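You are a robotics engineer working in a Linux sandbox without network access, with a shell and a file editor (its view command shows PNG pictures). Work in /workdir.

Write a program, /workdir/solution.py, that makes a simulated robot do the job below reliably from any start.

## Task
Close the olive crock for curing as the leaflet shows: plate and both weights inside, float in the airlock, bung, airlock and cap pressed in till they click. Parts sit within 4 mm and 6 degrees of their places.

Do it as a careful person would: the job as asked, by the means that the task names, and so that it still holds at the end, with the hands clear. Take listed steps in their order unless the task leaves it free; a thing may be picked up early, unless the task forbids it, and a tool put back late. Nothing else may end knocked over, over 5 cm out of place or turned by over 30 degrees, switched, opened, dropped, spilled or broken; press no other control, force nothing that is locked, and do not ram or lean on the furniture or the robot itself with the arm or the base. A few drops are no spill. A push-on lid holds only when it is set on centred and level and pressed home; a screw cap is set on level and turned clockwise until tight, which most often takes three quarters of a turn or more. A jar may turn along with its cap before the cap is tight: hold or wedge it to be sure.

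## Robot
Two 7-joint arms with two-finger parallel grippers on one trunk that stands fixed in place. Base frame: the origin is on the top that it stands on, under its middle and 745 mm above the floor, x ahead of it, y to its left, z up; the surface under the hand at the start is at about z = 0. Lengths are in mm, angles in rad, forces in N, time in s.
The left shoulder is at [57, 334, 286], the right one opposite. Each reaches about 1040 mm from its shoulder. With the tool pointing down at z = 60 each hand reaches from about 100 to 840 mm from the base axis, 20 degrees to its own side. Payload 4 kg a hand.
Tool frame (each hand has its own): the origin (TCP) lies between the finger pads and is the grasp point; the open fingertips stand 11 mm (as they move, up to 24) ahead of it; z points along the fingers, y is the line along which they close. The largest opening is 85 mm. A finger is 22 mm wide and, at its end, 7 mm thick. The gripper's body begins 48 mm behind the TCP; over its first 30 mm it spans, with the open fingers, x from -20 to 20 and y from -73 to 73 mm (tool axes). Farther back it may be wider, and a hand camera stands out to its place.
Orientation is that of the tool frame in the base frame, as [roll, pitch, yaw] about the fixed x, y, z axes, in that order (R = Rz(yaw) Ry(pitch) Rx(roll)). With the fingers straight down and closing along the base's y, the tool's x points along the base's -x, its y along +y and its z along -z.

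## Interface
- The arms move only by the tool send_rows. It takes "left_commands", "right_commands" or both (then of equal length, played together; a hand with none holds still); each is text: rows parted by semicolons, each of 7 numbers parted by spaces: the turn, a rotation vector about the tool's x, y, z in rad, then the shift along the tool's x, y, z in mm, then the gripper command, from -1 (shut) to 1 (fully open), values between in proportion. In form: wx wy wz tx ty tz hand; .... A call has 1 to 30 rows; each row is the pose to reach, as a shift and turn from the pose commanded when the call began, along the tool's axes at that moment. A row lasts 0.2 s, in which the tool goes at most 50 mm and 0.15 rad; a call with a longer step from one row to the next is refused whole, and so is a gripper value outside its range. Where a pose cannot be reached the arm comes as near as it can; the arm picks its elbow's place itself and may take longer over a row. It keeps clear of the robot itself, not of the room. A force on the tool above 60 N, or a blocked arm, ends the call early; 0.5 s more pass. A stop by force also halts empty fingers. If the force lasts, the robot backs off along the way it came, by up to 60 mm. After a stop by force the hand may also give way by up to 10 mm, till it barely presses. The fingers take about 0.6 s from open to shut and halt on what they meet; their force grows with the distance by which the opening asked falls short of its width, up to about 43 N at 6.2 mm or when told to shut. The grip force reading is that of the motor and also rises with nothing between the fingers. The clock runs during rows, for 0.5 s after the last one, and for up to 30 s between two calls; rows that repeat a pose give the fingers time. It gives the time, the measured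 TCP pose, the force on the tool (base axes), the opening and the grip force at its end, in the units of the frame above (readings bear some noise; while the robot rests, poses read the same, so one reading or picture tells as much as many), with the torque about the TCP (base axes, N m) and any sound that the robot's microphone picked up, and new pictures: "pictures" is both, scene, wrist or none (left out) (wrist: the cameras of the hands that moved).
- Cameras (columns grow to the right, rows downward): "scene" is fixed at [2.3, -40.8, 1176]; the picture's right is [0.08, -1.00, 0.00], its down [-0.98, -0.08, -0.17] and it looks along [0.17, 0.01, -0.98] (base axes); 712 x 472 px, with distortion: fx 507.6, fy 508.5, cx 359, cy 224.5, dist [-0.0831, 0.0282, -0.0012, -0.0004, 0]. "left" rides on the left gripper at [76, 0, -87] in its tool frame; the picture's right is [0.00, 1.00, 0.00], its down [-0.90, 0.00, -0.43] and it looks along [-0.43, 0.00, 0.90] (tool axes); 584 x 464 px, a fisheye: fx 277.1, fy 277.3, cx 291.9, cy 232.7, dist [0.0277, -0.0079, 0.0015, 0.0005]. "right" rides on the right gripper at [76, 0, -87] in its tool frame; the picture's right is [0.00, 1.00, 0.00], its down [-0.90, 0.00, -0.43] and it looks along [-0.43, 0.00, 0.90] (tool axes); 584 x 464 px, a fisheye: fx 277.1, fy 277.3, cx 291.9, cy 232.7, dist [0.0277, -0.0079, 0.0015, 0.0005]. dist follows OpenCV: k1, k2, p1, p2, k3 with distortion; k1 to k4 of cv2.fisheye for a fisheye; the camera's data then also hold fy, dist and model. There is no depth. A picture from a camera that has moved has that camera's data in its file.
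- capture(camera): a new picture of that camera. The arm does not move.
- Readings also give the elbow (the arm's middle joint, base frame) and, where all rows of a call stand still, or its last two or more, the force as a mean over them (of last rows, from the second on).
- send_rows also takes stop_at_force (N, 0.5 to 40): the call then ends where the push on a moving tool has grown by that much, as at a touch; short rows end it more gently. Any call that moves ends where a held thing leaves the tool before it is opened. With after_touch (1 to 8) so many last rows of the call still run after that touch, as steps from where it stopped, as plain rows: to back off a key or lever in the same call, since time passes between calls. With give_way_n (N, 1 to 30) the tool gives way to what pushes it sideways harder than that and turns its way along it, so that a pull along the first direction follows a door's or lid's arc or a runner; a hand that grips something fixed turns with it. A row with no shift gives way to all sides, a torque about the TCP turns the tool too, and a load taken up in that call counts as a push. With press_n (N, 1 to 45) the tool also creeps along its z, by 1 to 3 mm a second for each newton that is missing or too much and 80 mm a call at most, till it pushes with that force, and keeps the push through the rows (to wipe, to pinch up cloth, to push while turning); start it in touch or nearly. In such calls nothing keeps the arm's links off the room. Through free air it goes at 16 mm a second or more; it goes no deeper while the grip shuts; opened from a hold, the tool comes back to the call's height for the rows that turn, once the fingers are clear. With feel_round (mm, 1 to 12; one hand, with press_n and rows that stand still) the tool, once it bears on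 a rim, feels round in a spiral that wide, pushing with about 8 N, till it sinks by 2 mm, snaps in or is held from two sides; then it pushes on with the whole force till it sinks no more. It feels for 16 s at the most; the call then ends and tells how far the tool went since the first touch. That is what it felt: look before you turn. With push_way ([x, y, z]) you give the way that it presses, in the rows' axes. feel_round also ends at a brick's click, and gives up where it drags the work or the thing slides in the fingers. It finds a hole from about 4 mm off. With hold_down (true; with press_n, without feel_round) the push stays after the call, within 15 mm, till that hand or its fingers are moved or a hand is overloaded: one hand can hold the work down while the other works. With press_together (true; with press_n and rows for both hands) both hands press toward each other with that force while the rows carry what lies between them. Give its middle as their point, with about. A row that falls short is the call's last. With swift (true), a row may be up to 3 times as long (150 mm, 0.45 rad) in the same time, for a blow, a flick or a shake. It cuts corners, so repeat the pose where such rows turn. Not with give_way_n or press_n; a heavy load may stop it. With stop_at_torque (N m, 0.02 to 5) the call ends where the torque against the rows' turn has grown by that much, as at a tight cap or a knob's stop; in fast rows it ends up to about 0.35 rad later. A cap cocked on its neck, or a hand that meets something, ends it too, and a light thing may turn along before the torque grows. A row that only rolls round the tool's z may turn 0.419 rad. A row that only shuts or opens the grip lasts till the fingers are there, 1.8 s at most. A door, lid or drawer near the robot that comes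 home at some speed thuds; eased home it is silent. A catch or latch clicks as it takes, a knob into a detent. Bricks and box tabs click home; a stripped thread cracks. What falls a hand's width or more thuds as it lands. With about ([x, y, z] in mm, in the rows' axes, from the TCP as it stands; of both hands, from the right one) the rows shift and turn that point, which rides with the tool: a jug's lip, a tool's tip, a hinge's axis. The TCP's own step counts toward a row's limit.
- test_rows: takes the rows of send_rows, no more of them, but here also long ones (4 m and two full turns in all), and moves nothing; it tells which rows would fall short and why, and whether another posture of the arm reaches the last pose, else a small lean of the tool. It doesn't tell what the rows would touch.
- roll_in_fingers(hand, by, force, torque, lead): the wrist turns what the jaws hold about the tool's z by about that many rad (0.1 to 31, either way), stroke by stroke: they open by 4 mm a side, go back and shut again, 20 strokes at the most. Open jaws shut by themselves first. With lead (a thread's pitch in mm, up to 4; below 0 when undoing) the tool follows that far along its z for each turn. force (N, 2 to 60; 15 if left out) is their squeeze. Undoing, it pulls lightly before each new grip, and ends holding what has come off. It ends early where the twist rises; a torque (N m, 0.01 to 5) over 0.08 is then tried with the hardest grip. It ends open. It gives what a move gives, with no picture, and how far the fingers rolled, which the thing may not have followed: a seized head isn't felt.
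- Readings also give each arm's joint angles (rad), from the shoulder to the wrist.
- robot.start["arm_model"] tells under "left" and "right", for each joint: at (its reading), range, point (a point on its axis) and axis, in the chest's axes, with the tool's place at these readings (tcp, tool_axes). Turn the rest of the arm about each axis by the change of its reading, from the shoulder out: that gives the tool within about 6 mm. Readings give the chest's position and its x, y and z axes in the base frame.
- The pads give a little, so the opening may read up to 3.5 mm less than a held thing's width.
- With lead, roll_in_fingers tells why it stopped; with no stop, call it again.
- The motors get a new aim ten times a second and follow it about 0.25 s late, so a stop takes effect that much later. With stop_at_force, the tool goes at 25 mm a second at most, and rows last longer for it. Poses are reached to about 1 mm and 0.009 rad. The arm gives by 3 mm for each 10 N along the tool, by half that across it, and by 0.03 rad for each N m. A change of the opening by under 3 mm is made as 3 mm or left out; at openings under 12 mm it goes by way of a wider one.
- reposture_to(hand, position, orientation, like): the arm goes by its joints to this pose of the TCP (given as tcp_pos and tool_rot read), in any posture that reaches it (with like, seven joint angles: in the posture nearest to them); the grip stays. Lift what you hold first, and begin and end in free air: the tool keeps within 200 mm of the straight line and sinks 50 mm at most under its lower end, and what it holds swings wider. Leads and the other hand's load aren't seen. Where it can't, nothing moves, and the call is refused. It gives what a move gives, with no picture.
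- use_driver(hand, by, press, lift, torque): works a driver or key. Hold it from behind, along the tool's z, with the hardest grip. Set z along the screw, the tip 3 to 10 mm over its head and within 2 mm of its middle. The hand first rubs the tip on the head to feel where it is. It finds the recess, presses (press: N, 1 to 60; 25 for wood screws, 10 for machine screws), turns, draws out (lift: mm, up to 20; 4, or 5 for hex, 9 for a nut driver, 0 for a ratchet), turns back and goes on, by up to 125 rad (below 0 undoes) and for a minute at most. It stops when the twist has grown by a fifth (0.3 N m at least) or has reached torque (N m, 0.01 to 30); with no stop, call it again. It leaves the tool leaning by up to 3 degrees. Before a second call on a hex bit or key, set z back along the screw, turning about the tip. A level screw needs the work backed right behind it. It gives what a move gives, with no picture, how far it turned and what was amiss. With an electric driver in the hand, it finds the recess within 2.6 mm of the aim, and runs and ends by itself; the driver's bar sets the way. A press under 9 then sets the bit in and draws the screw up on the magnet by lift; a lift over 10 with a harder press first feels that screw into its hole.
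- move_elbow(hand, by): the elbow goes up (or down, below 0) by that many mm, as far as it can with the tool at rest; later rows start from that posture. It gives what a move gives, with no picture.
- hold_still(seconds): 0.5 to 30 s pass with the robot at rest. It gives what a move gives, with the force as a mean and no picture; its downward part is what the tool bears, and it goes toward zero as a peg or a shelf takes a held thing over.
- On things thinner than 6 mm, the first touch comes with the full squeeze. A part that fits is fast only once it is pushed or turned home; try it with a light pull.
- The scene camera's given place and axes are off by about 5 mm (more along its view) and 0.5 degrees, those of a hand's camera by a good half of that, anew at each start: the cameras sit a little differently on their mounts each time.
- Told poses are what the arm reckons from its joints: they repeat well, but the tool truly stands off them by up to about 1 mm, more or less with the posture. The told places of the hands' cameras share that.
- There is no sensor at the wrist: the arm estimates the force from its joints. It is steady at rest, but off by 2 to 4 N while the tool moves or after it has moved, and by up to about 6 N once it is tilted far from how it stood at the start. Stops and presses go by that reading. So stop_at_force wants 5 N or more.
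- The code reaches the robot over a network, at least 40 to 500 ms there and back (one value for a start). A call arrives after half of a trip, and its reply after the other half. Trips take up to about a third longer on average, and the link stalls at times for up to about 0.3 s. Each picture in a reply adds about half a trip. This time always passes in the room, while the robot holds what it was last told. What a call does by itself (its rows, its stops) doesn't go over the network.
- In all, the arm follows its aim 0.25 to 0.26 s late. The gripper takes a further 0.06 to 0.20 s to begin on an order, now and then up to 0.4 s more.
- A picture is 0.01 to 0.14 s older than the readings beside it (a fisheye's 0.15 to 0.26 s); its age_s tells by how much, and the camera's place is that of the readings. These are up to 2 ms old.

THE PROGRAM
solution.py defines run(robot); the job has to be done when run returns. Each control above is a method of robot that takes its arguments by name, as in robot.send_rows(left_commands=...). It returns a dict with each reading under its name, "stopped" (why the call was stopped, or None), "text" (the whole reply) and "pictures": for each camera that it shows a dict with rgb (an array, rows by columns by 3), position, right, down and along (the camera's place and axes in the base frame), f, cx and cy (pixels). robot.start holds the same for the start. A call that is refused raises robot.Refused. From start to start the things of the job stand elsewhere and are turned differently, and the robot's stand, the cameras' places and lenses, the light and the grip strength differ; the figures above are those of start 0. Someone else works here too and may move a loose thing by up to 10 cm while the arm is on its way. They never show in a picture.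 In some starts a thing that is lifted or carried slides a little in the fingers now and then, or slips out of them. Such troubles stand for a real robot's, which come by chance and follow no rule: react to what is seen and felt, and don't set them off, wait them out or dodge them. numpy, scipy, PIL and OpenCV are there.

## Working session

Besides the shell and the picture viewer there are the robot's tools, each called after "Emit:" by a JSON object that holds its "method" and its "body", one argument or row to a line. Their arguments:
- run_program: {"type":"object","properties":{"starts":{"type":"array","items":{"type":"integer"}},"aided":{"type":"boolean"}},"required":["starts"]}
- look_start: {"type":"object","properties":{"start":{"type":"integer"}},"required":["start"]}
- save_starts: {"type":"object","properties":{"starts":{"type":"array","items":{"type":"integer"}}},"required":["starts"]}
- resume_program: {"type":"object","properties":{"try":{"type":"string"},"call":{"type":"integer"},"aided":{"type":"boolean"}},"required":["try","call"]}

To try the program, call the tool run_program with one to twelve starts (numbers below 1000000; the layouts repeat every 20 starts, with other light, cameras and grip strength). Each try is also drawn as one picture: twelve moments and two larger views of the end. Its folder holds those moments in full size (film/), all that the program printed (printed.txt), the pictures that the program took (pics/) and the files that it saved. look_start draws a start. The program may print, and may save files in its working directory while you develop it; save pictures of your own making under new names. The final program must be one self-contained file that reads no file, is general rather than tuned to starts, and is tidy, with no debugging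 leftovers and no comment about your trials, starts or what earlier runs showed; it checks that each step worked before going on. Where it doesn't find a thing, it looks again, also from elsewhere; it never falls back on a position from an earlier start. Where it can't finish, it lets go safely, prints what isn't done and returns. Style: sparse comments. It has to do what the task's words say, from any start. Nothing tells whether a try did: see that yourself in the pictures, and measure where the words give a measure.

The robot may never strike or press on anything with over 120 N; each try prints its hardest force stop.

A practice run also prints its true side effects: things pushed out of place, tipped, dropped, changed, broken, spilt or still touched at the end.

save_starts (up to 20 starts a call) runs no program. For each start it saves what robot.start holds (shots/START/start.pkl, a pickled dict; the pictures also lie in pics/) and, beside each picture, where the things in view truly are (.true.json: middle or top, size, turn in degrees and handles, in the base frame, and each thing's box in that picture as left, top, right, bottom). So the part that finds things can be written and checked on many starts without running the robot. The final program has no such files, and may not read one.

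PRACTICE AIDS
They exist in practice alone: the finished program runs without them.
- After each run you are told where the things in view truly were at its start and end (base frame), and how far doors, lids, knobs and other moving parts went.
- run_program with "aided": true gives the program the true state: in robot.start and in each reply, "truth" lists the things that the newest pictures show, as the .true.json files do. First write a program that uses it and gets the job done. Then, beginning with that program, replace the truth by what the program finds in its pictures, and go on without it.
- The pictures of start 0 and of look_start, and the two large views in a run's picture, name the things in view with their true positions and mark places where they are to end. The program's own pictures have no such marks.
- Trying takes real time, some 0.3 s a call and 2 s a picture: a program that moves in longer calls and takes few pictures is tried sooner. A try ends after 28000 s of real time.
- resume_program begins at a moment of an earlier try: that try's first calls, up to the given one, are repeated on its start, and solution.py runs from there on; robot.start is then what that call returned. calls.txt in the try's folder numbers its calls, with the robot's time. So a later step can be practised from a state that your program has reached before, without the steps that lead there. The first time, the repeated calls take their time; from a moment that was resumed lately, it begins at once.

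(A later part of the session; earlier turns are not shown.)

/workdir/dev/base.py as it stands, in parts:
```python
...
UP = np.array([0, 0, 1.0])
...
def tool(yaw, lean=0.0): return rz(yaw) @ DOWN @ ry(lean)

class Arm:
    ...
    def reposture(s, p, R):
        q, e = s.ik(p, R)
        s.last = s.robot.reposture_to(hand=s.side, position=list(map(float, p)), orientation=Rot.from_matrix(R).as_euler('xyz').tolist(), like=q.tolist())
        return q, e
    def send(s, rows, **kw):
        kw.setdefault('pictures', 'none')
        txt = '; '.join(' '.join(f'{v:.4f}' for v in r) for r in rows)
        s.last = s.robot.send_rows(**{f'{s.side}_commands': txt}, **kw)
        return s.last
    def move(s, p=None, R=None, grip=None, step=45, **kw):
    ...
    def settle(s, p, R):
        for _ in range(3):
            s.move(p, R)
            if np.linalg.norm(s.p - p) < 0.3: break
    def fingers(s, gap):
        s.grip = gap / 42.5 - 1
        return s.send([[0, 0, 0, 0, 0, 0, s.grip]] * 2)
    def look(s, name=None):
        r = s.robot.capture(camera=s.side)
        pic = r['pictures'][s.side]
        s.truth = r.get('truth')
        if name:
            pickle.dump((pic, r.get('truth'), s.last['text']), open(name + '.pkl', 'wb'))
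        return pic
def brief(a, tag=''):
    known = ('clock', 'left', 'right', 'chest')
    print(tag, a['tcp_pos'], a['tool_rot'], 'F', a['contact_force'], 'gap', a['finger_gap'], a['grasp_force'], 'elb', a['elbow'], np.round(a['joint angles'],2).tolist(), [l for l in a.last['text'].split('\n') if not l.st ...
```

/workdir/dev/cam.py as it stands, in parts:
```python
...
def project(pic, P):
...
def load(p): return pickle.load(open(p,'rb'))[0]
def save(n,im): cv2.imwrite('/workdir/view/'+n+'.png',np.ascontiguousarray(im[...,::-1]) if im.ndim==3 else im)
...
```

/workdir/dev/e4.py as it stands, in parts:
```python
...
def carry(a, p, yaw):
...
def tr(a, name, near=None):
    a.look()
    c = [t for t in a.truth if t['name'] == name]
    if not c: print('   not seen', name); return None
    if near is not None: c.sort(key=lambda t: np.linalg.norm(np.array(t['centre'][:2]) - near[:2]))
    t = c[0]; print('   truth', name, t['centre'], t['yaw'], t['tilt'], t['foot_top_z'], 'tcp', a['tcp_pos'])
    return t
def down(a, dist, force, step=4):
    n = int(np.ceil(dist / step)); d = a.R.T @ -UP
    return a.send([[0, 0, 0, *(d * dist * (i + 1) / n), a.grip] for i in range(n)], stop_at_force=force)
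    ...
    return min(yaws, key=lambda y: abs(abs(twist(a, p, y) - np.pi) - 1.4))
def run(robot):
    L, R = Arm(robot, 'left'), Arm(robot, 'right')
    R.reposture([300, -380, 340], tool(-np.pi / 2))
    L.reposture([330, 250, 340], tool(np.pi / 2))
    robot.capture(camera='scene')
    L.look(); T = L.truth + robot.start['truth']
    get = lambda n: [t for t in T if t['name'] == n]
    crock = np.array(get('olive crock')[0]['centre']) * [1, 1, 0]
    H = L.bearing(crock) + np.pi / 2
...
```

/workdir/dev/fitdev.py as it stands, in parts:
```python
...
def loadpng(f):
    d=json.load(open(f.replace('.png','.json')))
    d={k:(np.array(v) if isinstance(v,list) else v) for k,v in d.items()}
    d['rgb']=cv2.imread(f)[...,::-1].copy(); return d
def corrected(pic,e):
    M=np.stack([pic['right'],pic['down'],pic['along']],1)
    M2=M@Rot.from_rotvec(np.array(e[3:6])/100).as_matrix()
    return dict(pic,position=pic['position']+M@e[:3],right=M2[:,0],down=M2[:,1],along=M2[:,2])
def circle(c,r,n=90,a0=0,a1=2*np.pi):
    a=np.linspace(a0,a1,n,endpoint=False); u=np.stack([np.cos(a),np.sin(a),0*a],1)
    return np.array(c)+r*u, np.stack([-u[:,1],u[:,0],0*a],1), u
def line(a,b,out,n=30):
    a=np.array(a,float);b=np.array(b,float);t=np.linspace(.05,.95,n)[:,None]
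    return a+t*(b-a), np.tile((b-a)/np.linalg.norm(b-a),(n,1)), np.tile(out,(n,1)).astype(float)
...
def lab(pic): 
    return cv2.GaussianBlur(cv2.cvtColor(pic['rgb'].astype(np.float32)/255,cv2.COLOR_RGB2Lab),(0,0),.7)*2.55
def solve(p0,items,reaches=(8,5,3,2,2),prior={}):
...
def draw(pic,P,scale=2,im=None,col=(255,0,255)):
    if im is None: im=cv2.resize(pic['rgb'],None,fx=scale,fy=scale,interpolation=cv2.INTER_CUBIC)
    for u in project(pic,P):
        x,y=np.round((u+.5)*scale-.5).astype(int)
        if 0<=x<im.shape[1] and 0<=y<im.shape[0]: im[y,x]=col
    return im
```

View /workdir/view/t.png

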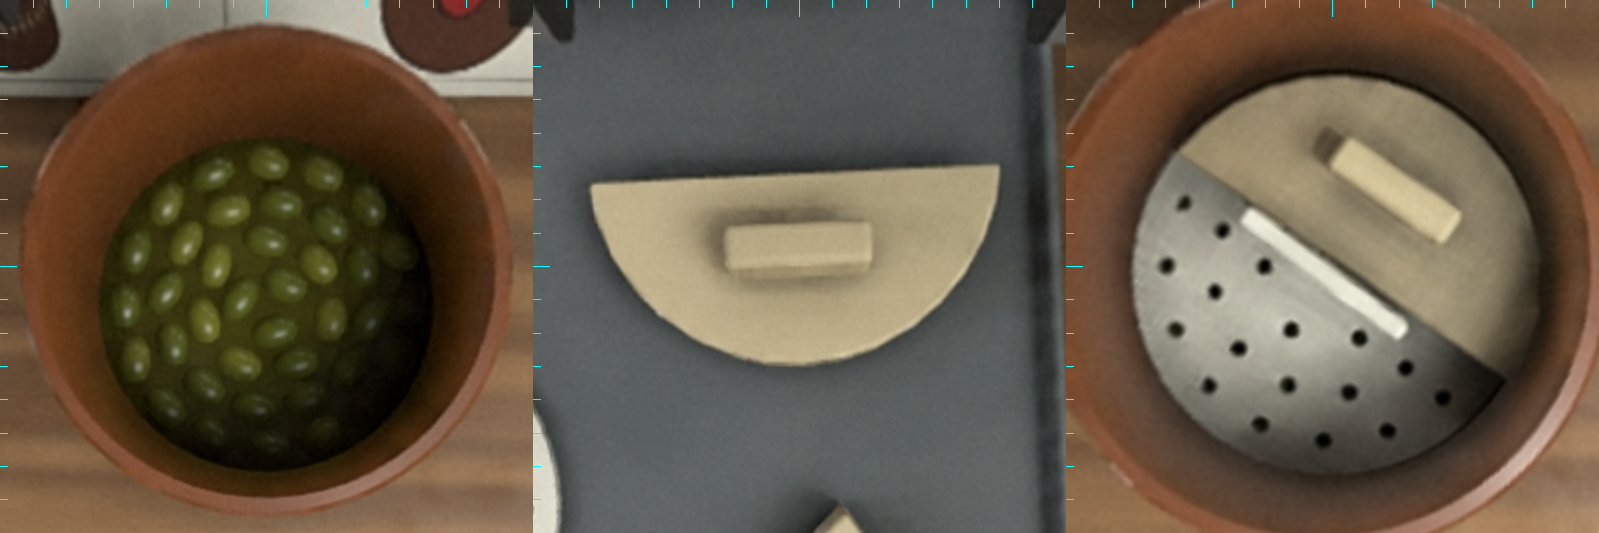

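```bash
cd /workdir; cat > dev/d2.py <<'E'
from fitdev import *
e=[-0.22,2.25,-4.94,-.4,.46,.32]
f3=lambda n: corrected(load(f'/workdir/runs/003_start0/{n}.pkl'),e); f7=lambda n: corrected(loadpng(f'/workdir/runs/007_start0/pics/{n:03d}_left.png'),e)
def tf(p,k,PTO):
    R=Rot.from_euler('z',p[k+'a'],degrees=True).as_matrix(); o=np.array([p[k+'x'],p[k+'y'],0]); P,T,O=PTO
    return P@R.T+o,T@R.T,O@R.T
def wt(p,part):
    h=np.sqrt(p['wr']**2-p['wc']**2)
    return tf(p,'w',line([-h,p['wc'],p['wz']],[h,p['wc'],p['wz']],[0,-1,0]) if part else circle([0,0,p['wz']],p['wr'],60,.15,np.pi-.15))
items=[]
for pic in [f3('w1'),f7(71),f7(74)]:
    l=lab(pic)[...,0]
    items+=[(pic,l,lambda p:wt(p,0)),(pic,l,lambda p:wt(p,1))]
p,_=solve(dict(wx=427.5,wy=382,wa=93,wr=62,wc=5,wz=19),items,prior=dict(wc=.01))
def rect(p,k,cy,L,W,z,side):
    c=[([-L,cy-W,z],[L,cy-W,z],[0,-1,0]),([-L,cy+W,z],[L,cy+W,z],[0,1,0]),([-L,cy-W,z],[-L,cy+W,z],[-1,0,0]),([L,cy-W,z],[L,cy+W,z],[1,0,0])][side]
    return tf(p,k,line(*c,n=20 if side<2 else 6))
ims=[]
for pic in [f3('w1'),f7(74)]:
    P=np.vstack([wt(p,0)[0],wt(p,1)[0]]+[rect(p,'w',30,20,6,z,s)[0] for s in range(4) for z in (39,)])
    u=project(pic,P.mean(0)).astype(int)*3
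    ims.append(draw(pic,P,3)[max(0,u[1]-250):,max(0,u[0]-350):][:500,:700])
# crock
items=[]
pics=[f3('crock'),f7(36),f7(0),f7(5)]
for pic in pics:
    l=lab(pic)
    items+=[(pic,l,lambda p:circle([p['x'],p['y'],p['zo']],p['ro'],120))]
q,_=solve(dict(x=397,y=109,zo=113,ro=75),items,reaches=(4,3,2,2))
pic=pics[0];l=lab(pic)
# radial profile of the rim
for ang in (0,90,180,270):
    r=np.arange(62,80,1.0); P=np.array([q['x'],q['y'],115])+r[:,None]*[np.cos(np.radians(ang)),np.sin(np.radians(ang)),0]; u=project(pic,P)
    print(ang,np.round(map_coordinates(l[...,0],u.T[::-1],order=1)).astype(int))
q2,_=solve(dict(x=397,y=109,z=62,r=67),[(pic,-l[...,1],lambda p:circle([p['x'],p['y'],p['z']],p['r'],120))],prior=dict(z=.01))
save('t',np.hstack(ims))
E
cd dev; python3 d2.py
```

```text
{'wx': 426.55, 'wy': 381.63, 'wa': 92.73, 'wr': 61.66, 'wc': 5.0, 'wz': 19.6}
[(49, -0.12, 0.18), (26, 0.06, 0.07), (50, 0.25, 0.25), (21, -0.39, 0.39), (48, -0.02, 0.13), (24, 0.04, 0.11)]
{'x': 396.12, 'y': 108.89, 'zo': 112.42, 'ro': 74.89}
[(92, 0.03, 0.16), (90, 0.03, 0.18), (88, -0.06, 0.14), (84, -0.01, 0.38)]
0 [ 65  65  66  67  69  70  73  76  79  79  83 103 135 157 163 163 163 164]
90 [72 72 74 75 77 80 83 85 84 83 82 78 80 87 90 90 89 90]
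180 [ 31  34  38  40  43  46  62 100 111 111 111 107 106 112 114 113 117 123]
270 [ 44  48  51  53  54  57  68  87  96  98  95  91 103 112 111 110 111 110]
{'x': 395.2, 'y': 108.8, 'z': 62.0, 'r': 65.57}
[(84, -0.01, 0.13)]
```

View /workdir/view/t.png

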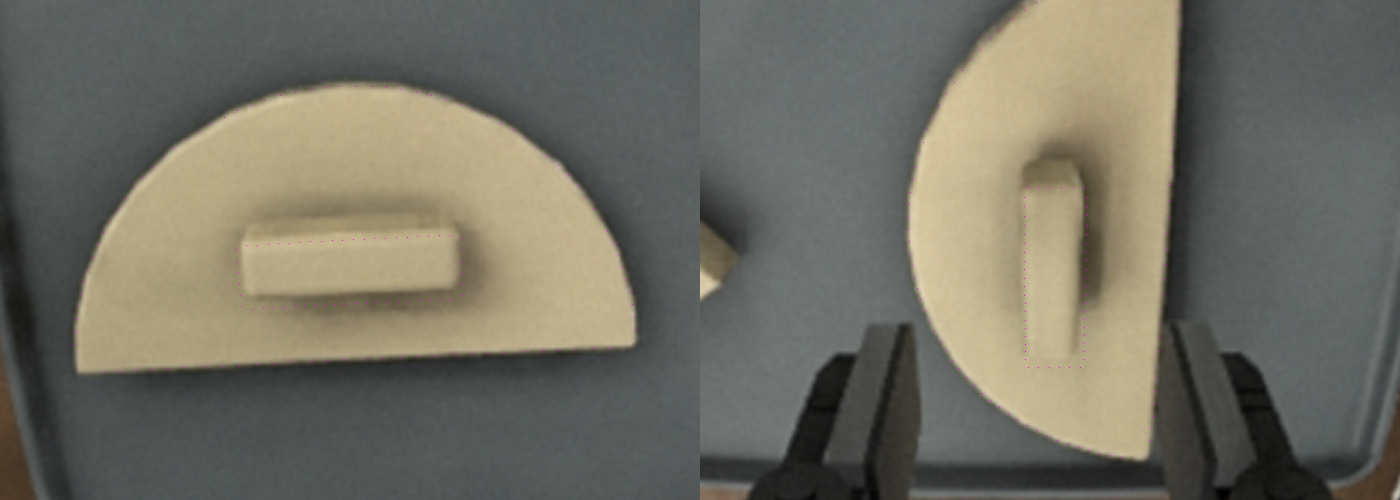

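```bash
cd /workdir; python3 - <<'E'
s=open('dev/e4.py').read()
s=s[:s.index('def run(robot)')]
open('dev/helpers.py','w').write(s)
E
cat > dev/e5.py <<'E'
def run(robot):
    L, R = Arm(robot, 'left'), Arm(robot, 'right')
    L.reposture([300, 330, 340], tool(np.pi / 2))
    T = robot.start['truth']
    get = lambda n: np.array([t for t in T if t['name'] == n][0]['centre']) * [1, 1, 0]
    crock = get('olive crock'); Y = -np.pi / 2 + 0.5
    def pick(name, z, gap):
        c = get(name); a = R
        a.reposture(c + 270 * UP, tool(Y)); a.fingers(gap)
        x = tool(Y)[:, 0]
        a.move(c + (z + 70) * UP - 60 * x, tool(Y)); t = tr(a, name, c); c = np.array(t['centre']) * [1, 1, 0]
        a.settle(c + (z + 45) * UP, tool(Y)); a.look(); a.settle(c + z * UP, tool(Y)); a.fingers(0); brief(a, 'grip ' + name)
        a.move(c + (z + 30) * UP, step=15); tr(a, name, a.p); brief(a, 'lifted')
    def over(name, ztravel, z):
        R.move(R.p * [1, 1, 0] + ztravel * UP); carry(R, crock + ztravel * UP - 60 * tool(Y)[:, 0], Y); R.move(crock + z * UP- 60 * tool(Y)[:, 0]); R.look()
        R.settle(crock + z * UP, tool(Y)); t = tr(R, name)
        c = [t for t in R.truth if t['name'] == 'crock lid'] if name != 'crock lid' else [t for t in R.truth if t['name'] == 'olive crock']
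        d = (np.array(c[0]['centre']) - t['centre']) * [1, 1, 0]; print('  offset', d)
        R.settle(R.p + d, tool(Y))
    def push(name):
        for f in (8, 15, 25, 35, 45):
            R.send([[0, 0, 0, 0, 0, 0, R.grip]] * 10, press_n=f); brief(R, f'press {f}')
            if 'click' in R.last['text']: break
        tr(R, name)
    def leave(name, gap):
        R.fingers(gap); brief(R, 'open'); R.move(R.p + 60 * UP, step=20); R.move(R.p - 60 * tool(Y)[:, 0]); tr(R, name)
    pick('crock lid', 48, 70); over('crock lid', 190, 180); down(R, 50, 7); brief(R, 'lid down'); tr(R, 'crock lid'); leave('crock lid', 65)
    pick('rubber bung', 45, 55); over('rubber bung', 210, 195); down(R, 50, 6); brief(R, 'down'); tr(R, 'rubber bung'); push('rubber bung'); leave('rubber bung', 50)
    pick('airlock body', 70, 60); over('airlock body', 250, 235); down(R, 50, 6); brief(R, 'down'); tr(R, 'airlock body'); push('airlock body'); leave('airlock body', 56)
    pick('airlock float', 60, 45); over('airlock float', 280, 270); down(R, 60, 5); brief(R, 'down'); tr(R, 'airlock float'); leave('airlock float', 35)
    pick('airlock cap', 32, 65); over('airlock cap', 260, 245); down(R, 40, 6); brief(R, 'down'); tr(R, 'airlock cap'); push('airlock cap'); leave('airlock cap', 62)
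E
cat dev/base.py dev/helpers.py dev/e5.py > solution.py
```

```text
(no output)
```

Emit:
{"method": "run_program", "body": {
  "starts": [11],
  "aided": true
}}

```text
start 11: the program ran to its end; ended at 227 s after 169 calls; force stops 0; side effects: none; picture: runs/008_start11/film.png
truly, at the start (base frame, mm): olive crock middle [393.0, 168.0, 58.0], turned -16.0 degrees; pressing plate middle [329.0, 569.0, 24.0], turned -60.0 degrees; half-moon weight middle [258.0, 385.0, 22.0], turned 149.0 degrees; half-moon weight middle [395.0, 425.0, 22.0], turned 90.0 degrees; crock lid middle [345.0, -153.0, 22.0], turned -90.0 degrees; airlock float middle [343.0, -303.0, 25.0], turned -90.0 degrees; rubber bung middle [225.0, -151.0, 19.0], turned -19.0 degrees; airlock body middle [440.0, -308.0, 38.0], turned -90.0 degrees; airlock cap middle [455.0, -220.0, 13.0], turned -90.0 degrees; olive crock leaflet middle [605.0, 127.0, 133.0], turned -90.0 degrees; airlock tray middle [355.0, -208.0, 11.0], turned -90.0 degrees; weights tray middle [348.0, 497.0, 6.0], turned -90.0 degrees
truly, at the end (base frame, mm): olive crock middle [393.0, 168.0, 58.0], turned -16.0 degrees; pressing plate middle [329.0, 569.0, 24.0], turned -60.0 degrees; half-moon weight middle [258.0, 385.0, 22.0], turned 149.0 degrees; half-moon weight middle [395.0, 425.0, 22.0], turned 90.0 degrees; crock lid middle [394.0, 169.0, 125.0], turned -90.0 degrees; airlock float middle [393.0, 168.0, 180.0], turned -83.0 degrees; rubber bung middle [394.0, 169.0, 144.0], turned -14.0 degrees; airlock body middle [394.0, 169.0, 174.0], turned -84.0 degrees; airlock cap middle [394.0, 169.0, 204.0], turned -95.0 degrees; olive crock leaflet middle [605.0, 127.0, 133.0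], turned -90.0 degrees; weights tray middle [348.0, 497.0, 6.0], turned -90.0 degrees; airlock tray middle [355.0, -208.0, 11.0], turned -90.0 degrees; balcony door left sash middle [289.0, 741.0, 362.0], slid to 0.0 (shut 0.0, open 600.0)
truly, parts that move: balcony door left sash slides from 0 (shut) to 600 (open) mm: 0 at the start, 0 to 0 on the way, 0 at the end
0, 169.0, 195.0] -86.0 0 [175.0, 215.0] tcp [393.9, 168.5, 229.7]
open [393.9, 168.5, 229.6] [3.14, 0.002, 2.068] F [-0.6, 0.7, -1.1] gap 35.2 0.1 elb [247.8, -106.0, 588.1] [0.89, 0.77, -0.2, 0.97, 0.14, 1.41, 1.01] []
   truth airlock float [394.0, 169.0, 180.0] -82.0 0 [160.0, 200.0] tcp [423.3, 115.8, 289.5]
   truth airlock cap [455.0, -220.0, 13.0] -90.0 0 [5.0, 20.0] tcp [482.2, -273.0, 102.6]
grip airlock cap [454.8, -220.4, 32.2] [-3.14, 0.004, 2.067] F [-0.6, 1.3, -2.2] gap 43.2 49.3 elb [312.0, -267.1, 617.1] [0.26, 0.66, -0.01, 1.98, 0.02, 0.5, 1.78] []
   truth airlock cap [455.0, -219.0, 42.0] -90.0 0 [35.0, 50.0] tcp [455.5, -219.6, 62.1]
lifted [455.5, -219.6, 62.1] [-3.139, 0.004, 2.068] F [-1.2, 2.4, -0.4] gap 43.2 50.0 elb [288.9, -269.0, 634.0] [0.28, 0.6, 0.01, 1.96, -0.01, 0.59, 1.8] []
   truth airlock cap [393.0, 168.0, 225.0] -92.0 0 [217.0, 233.0] tcp [393.2, 168.2, 245.0]
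  offset [ 1.  1. -0.]
down [394.7, 169.2, 224.9] [-3.134, -0.005, 2.072] F [0.5, 0.5, 0.7] gap 43.2 49.6 elb [238.0, -97.1, 588.0] [0.94, 0.77, -0.09, 0.97, 0.05, 1.4, 1.07] ["stopped in row 7 (right hand): the force on the tool changed by as much as was asked; the commanded pose now lies on the row's line, as far along as the tool got"]
   truth airlock cap [394.0, 169.0, 205.0] -91.0 0 [198.0, 213.0] tcp [394.7, 169.2, 224.9]
press 8 [394.7, 169.2, 224.7] [-3.14, -0.005, 2.072] F [0.6, 0.0, 7.7] gap 43.2 49.5 elb [237.0, -97.9, 589.0] [0.94, 0.77, -0.09, 0.98, 0.05, 1.39, 1.06] []
press 15 [394.8, 169.4, 224.6] [3.139, -0.009, 2.072] F [-0.4, -1.6, 14.8] gap 43.2 49.1 elb [237.1, -99.0, 590.1] [0.94, 0.77, -0.09, 0.99, 0.05, 1.39, 1.06] []
press 25 [394.7, 168.9, 223.6] [3.138, -0.009, 2.072] F [-2.3, -4.9, 24.5] gap 43.2 49.1 elb [236.0, -99.0, 590.0] [0.94, 0.76, -0.09, 1.0, 0.06, 1.38, 1.06] ['heard: snap']
press 35 [394.0, 170.3, 209.3] [3.136, -0.011, 2.073] F [-4.3, -5.1, 29.2] gap 42.2 46.9 elb [238.1, -97.1, 588.1] [0.94, 0.77, -0.09, 1.02, 0.06, 1.34, 1.06] []
press 45 [393.8, 171.9, 181.0] [3.126, -0.014, 2.072] F [-7.6, -9.5, 43.8] gap 43.5 46.4 elb [240.9, -94.1, 582.8] [0.94, 0.79, -0.09, 1.09, 0.06, 1.25, 1.05] []
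   truth airlock cap [395.0, 170.0, 204.0] -95.0 0 [196.0, 212.0] tcp [393.8, 171.9, 181.0]
open [393.5, 171.5, 181.0] [3.126, -0.014, 2.07] F [0.7, 0.4, -0.9] gap 62.1 0.1 elb [240.9, -94.0, 583.9] [0.94, 0.78, -0.1, 1.09, 0.07, 1.25, 1.05] []
   truth airlock cap [394.0, 169.0, 204.0] -95.0 0 [197.0, 212.0] tcp [423.4, 116.9, 210.0]
```

```bash
cd /workdir; sed -E 's/ elb \[[^]]*\] \[[^]]*\]//; s/the commanded pose now.*//' runs/008_start11/printed.txt | cut -c1-260
```

```text
   truth crock lid [345.0, -153.0, 22.0] -90.0 0 [5.0, 38.0] tcp [373.3, -205.5, 118.0]
grip crock lid [344.7, -152.6, 47.4] [-3.136, 0.004, 2.071] F [-1.8, -0.9, 0.4] gap 44.2 50.3 []
   truth crock lid [345.0, -154.0, 53.0] -90.0 0 [36.0, 69.0] tcp [344.9, -153.0, 78.8]
lifted [344.9, -153.0, 78.8] [-3.136, 0.004, 2.071] F [0.0, 0.2, -4.1] gap 44.2 49.4 []
   truth crock lid [394.0, 167.0, 154.0] -90.0 1 [137.0, 172.0] tcp [393.2, 167.5, 180.5]
  offset [-1.  1. -0.]
lid down [392.6, 168.6, 150.6] [-3.14, -0.005, 2.068] F [0.6, 0.2, -3.5] gap 44.2 49.2 ["stopped in row 10 (right hand): the force on the tool changed by as much as was asked; 
   truth crock lid [393.0, 168.0, 125.0] -90.0 0 [108.0, 142.0] tcp [392.6, 168.6, 150.6]
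open [392.6, 168.5, 150.7] [3.142, -0.005, 2.068] F [-0.1, -0.3, -1.9] gap 65.6 0.0 []
   truth crock lid [393.0, 168.0, 125.0] -90.0 0 [108.0, 141.0] tcp [420.9, 115.9, 210.7]
   truth rubber bung [225.0, -151.0, 19.0] -19.0 0 [5.0, 32.0] tcp [253.3, -203.7, 115.2]
grip rubber bung [224.5, -150.7, 45.6] [3.142, 0.007, 2.072] F [-1.1, 1.3, 0.0] gap 24.0 49.6 []
   truth rubber bung [225.0, -152.0, 47.0] -17.0 0 [34.0, 61.0] tcp [225.1, -150.7, 74.4]
lifted [225.1, -150.7, 74.4] [3.141, 0.007, 2.07] F [-0.3, 0.9, -0.1] gap 24.0 49.9 []
   truth rubber bung [393.0, 168.0, 168.0] -17.0 0 [154.0, 182.0] tcp [393.1, 168.1, 194.8]
  offset [ 0.  0. -0.]
down [393.4, 169.0, 171.9] [3.141, 0.0, 2.072] F [-1.0, 0.9, 1.1] gap 28.8 49.9 ["stopped in row 8 (right hand): the force on the tool changed by as much as was asked; 
   truth rubber bung [394.0, 168.0, 145.0] -17.0 0 [131.0, 159.0] tcp [393.4, 169.0, 171.9]
press 8 [393.4, 169.1, 171.8] [3.14, 0.0, 2.072] F [-2.4, -0.7, 7.7] gap 28.8 49.7 []
press 15 [393.4, 169.1, 171.7] [3.14, 0.0, 2.072] F [-3.7, -3.2, 14.7] gap 28.8 49.6 []
press 25 [393.4, 169.2, 171.4] [3.138, -0.002, 2.072] F [-6.0, -5.8, 24.6] gap 28.8 49.8 []
press 35 [393.6, 170.7, 164.8] [3.135, -0.007, 2.071] F [-6.3, -6.3, 34.3] gap 28.8 49.8 ['heard: snap']
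press 45 [393.7, 170.8, 164.8] [3.135, -0.007, 2.071] F [-8.4, -9.2, 44.7] gap 28.8 50.2 []
   truth rubber bung [394.0, 170.0, 144.0] -17.0 0 [130.0, 157.0] tcp [393.7, 170.8, 164.8]
open [393.5, 170.3, 164.9] [3.136, -0.007, 2.071] F [-0.2, 0.7, -0.1] gap 49.9 0.1 []
   truth rubber bung [394.0, 169.0, 144.0] -17.0 0 [130.0, 157.0] tcp [422.4, 116.5, 193.7]
   truth airlock body [440.0, -308.0, 38.0] -90.0 0 [7.0, 69.0] tcp [469.3, -361.2, 140.1]
grip airlock body [440.8, -307.7, 69.8] [-3.138, -0.007, 2.065] F [-1.3, -0.2, 0.8] gap 35.8 49.6 []
   truth airlock body [440.0, -308.0, 68.0] -90.0 0 [37.0, 99.0] tcp [440.0, -307.8, 100.1]
lifted [440.0, -307.8, 100.1] [-3.138, -0.007, 2.065] F [-1.1, 2.0, -0.8] gap 35.8 50.2 []
   truth airlock body [393.0, 168.0, 203.0] -90.0 1 [172.0, 234.0] tcp [392.8, 168.2, 235.1]
  offset [ 1.  1. -0.]
down [394.2, 169.1, 207.4] [-3.141, -0.005, 2.068] F [0.7, 0.7, 1.2] gap 35.8 49.7 ["stopped in row 9 (right hand): the force on the tool changed by as much as was asked; 
   truth airlock body [394.0, 169.0, 176.0] -90.0 0 [145.0, 207.0] tcp [394.2, 169.1, 207.4]
press 8 [394.1, 169.3, 207.4] [3.14, -0.005, 2.068] F [-0.4, -0.7, 7.6] gap 35.8 49.3 []
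press 15 [394.1, 169.3, 207.3] [3.14, -0.005, 2.068] F [-1.0, -2.5, 14.8] gap 35.8 49.2 []
press 25 [394.1, 169.6, 207.0] [3.136, -0.009, 2.068] F [-3.1, -5.7, 25.7] gap 35.8 49.6 []
press 35 [393.4, 170.8, 195.1] [3.133, -0.014, 2.068] F [-5.5, -4.0, 30.6] gap 35.8 49.9 ['heard: snap']
press 45 [393.1, 171.6, 181.7] [3.129, -0.012, 2.068] F [-8.5, -9.2, 43.6] gap 35.5 50.0 []
   truth airlock body [394.0, 170.0, 174.0] -83.0 0 [143.0, 205.0] tcp [393.1, 171.6, 181.7]
open [393.2, 171.1, 181.6] [3.133, -0.012, 2.068] F [0.5, 1.6, -1.0] gap 56.3 0.1 []
   truth airlock body [394.0, 169.0, 174.0] -83.0 0 [143.0, 205.0] tcp [423.6, 117.0, 209.9]
   truth airlock float [343.0, -303.0, 25.0] -90.0 0 [5.0, 45.0] tcp [371.0, -355.9, 129.0]
grip airlock float [343.4, -303.2, 59.6] [-3.138, -0.003, 2.074] F [0.7, 0.6, -0.4] gap 20.8 49.7 []
   truth airlock float [342.0, -303.0, 56.0] -90.0 0 [36.0, 76.0] tcp [342.8, -303.1, 90.3]
lifted [342.8, -303.1, 90.3] [-3.14, -0.002, 2.074] F [1.3, 1.1, -2.9] gap 20.8 50.3 []
   truth airlock float [393.0, 169.0, 236.0] -86.0 0 [216.0, 256.0] tcp [393.1, 168.4, 270.3]
  offset [ 1.  0. -0.]
down [393.9, 168.5, 229.7] [3.14, 0.002, 2.068] F [-0.5, 0.6, -0.6] gap 20.8 49.7 ["stopped in row 13 (right hand): the force on the tool changed by as much as was asked; 
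   truth airlock float [394.0, 169.0, 195.0] -86.0 0 [175.0, 215.0] tcp [393.9, 168.5, 229.7]
open [393.9, 168.5, 229.6] [3.14, 0.002, 2.068] F [-0.6, 0.7, -1.1] gap 35.2 0.1 []
   truth airlock float [394.0, 169.0, 180.0] -82.0 0 [160.0, 200.0] tcp [423.3, 115.8, 289.5]
   truth airlock cap [455.0, -220.0, 13.0] -90.0 0 [5.0, 20.0] tcp [482.2, -273.0, 102.6]
grip airlock cap [454.8, -220.4, 32.2] [-3.14, 0.004, 2.067] F [-0.6, 1.3, -2.2] gap 43.2 49.3 []
   truth airlock cap [455.0, -219.0, 42.0] -90.0 0 [35.0, 50.0] tcp [455.5, -219.6, 62.1]
lifted [455.5, -219.6, 62.1] [-3.139, 0.004, 2.068] F [-1.2, 2.4, -0.4] gap 43.2 50.0 []
   truth airlock cap [393.0, 168.0, 225.0] -92.0 0 [217.0, 233.0] tcp [393.2, 168.2, 245.0]
  offset [ 1.  1. -0.]
down [394.7, 169.2, 224.9] [-3.134, -0.005, 2.072] F [0.5, 0.5, 0.7] gap 43.2 49.6 ["stopped in row 7 (right hand): the force on the tool changed by as much as was asked; 
   truth airlock cap [394.0, 169.0, 205.0] -91.0 0 [198.0, 213.0] tcp [394.7, 169.2, 224.9]
press 8 [394.7, 169.2, 224.7] [-3.14, -0.005, 2.072] F [0.6, 0.0, 7.7] gap 43.2 49.5 []
press 15 [394.8, 169.4, 224.6] [3.139, -0.009, 2.072] F [-0.4, -1.6, 14.8] gap 43.2 49.1 []
press 25 [394.7, 168.9, 223.6] [3.138, -0.009, 2.072] F [-2.3, -4.9, 24.5] gap 43.2 49.1 ['heard: snap']
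press 35 [394.0, 170.3, 209.3] [3.136, -0.011, 2.073] F [-4.3, -5.1, 29.2] gap 42.2 46.9 []
press 45 [393.8, 171.9, 181.0] [3.126, -0.014, 2.072] F [-7.6, -9.5, 43.8] gap 43.5 46.4 []
   truth airlock cap [395.0, 170.0, 204.0] -95.0 0 [196.0, 212.0] tcp [393.8, 171.9, 181.0]
open [393.5, 171.5, 181.0] [3.126, -0.014, 2.07] F [0.7, 0.4, -0.9] gap 62.1 0.1 []
   truth airlock cap [394.0, 169.0, 204.0] -95.0 0 [197.0, 212.0] tcp [423.4, 116.9, 210.0]
```

```bash
cd /workdir; df -h . | tail -1; python3 - <<'E'
import sys,glob,pickle; sys.path.insert(0,'dev')
from cam import *
ims=[]
for s in range(20):
    d=pickle.load(open(f'shots/{s}/start.pkl','rb'))
    for c in ['left','right']:
        ims.append(cv2.resize(d['pictures'][c]['rgb'][:300][::-1,::-1],None,fx=.4,fy=.4,interpolation=cv2.INTER_AREA))
save('t',np.vstack([np.hstack(ims[i:i+8]) for i in range(0,40,8)]))
fs=sorted(glob.glob('runs/008_start11/pics/*_right.png')); print(len(fs))
E
```

```text
/dev/vda        252G  1.6G   80G   2% /
39
```

View /workdir/view/t.png

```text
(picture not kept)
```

```bash
cd /workdir; python3 - <<'E'
import sys,glob,pickle; sys.path.insert(0,'dev')
from cam import *
fs=sorted(glob.glob('runs/008_start11/pics/*_right.png'))
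sel=[4,5,9,10,11,15,19,20,23,27,28,30,34,35,38]
ims=[cv2.imread(fs[i])[30:330,142:442][::-1,::-1,::-1] for i in sel]
save('t2',np.vstack([np.hstack(ims[i:i+5]) for i in range(0,15,5)]))
E
```

```text
(no output)
```

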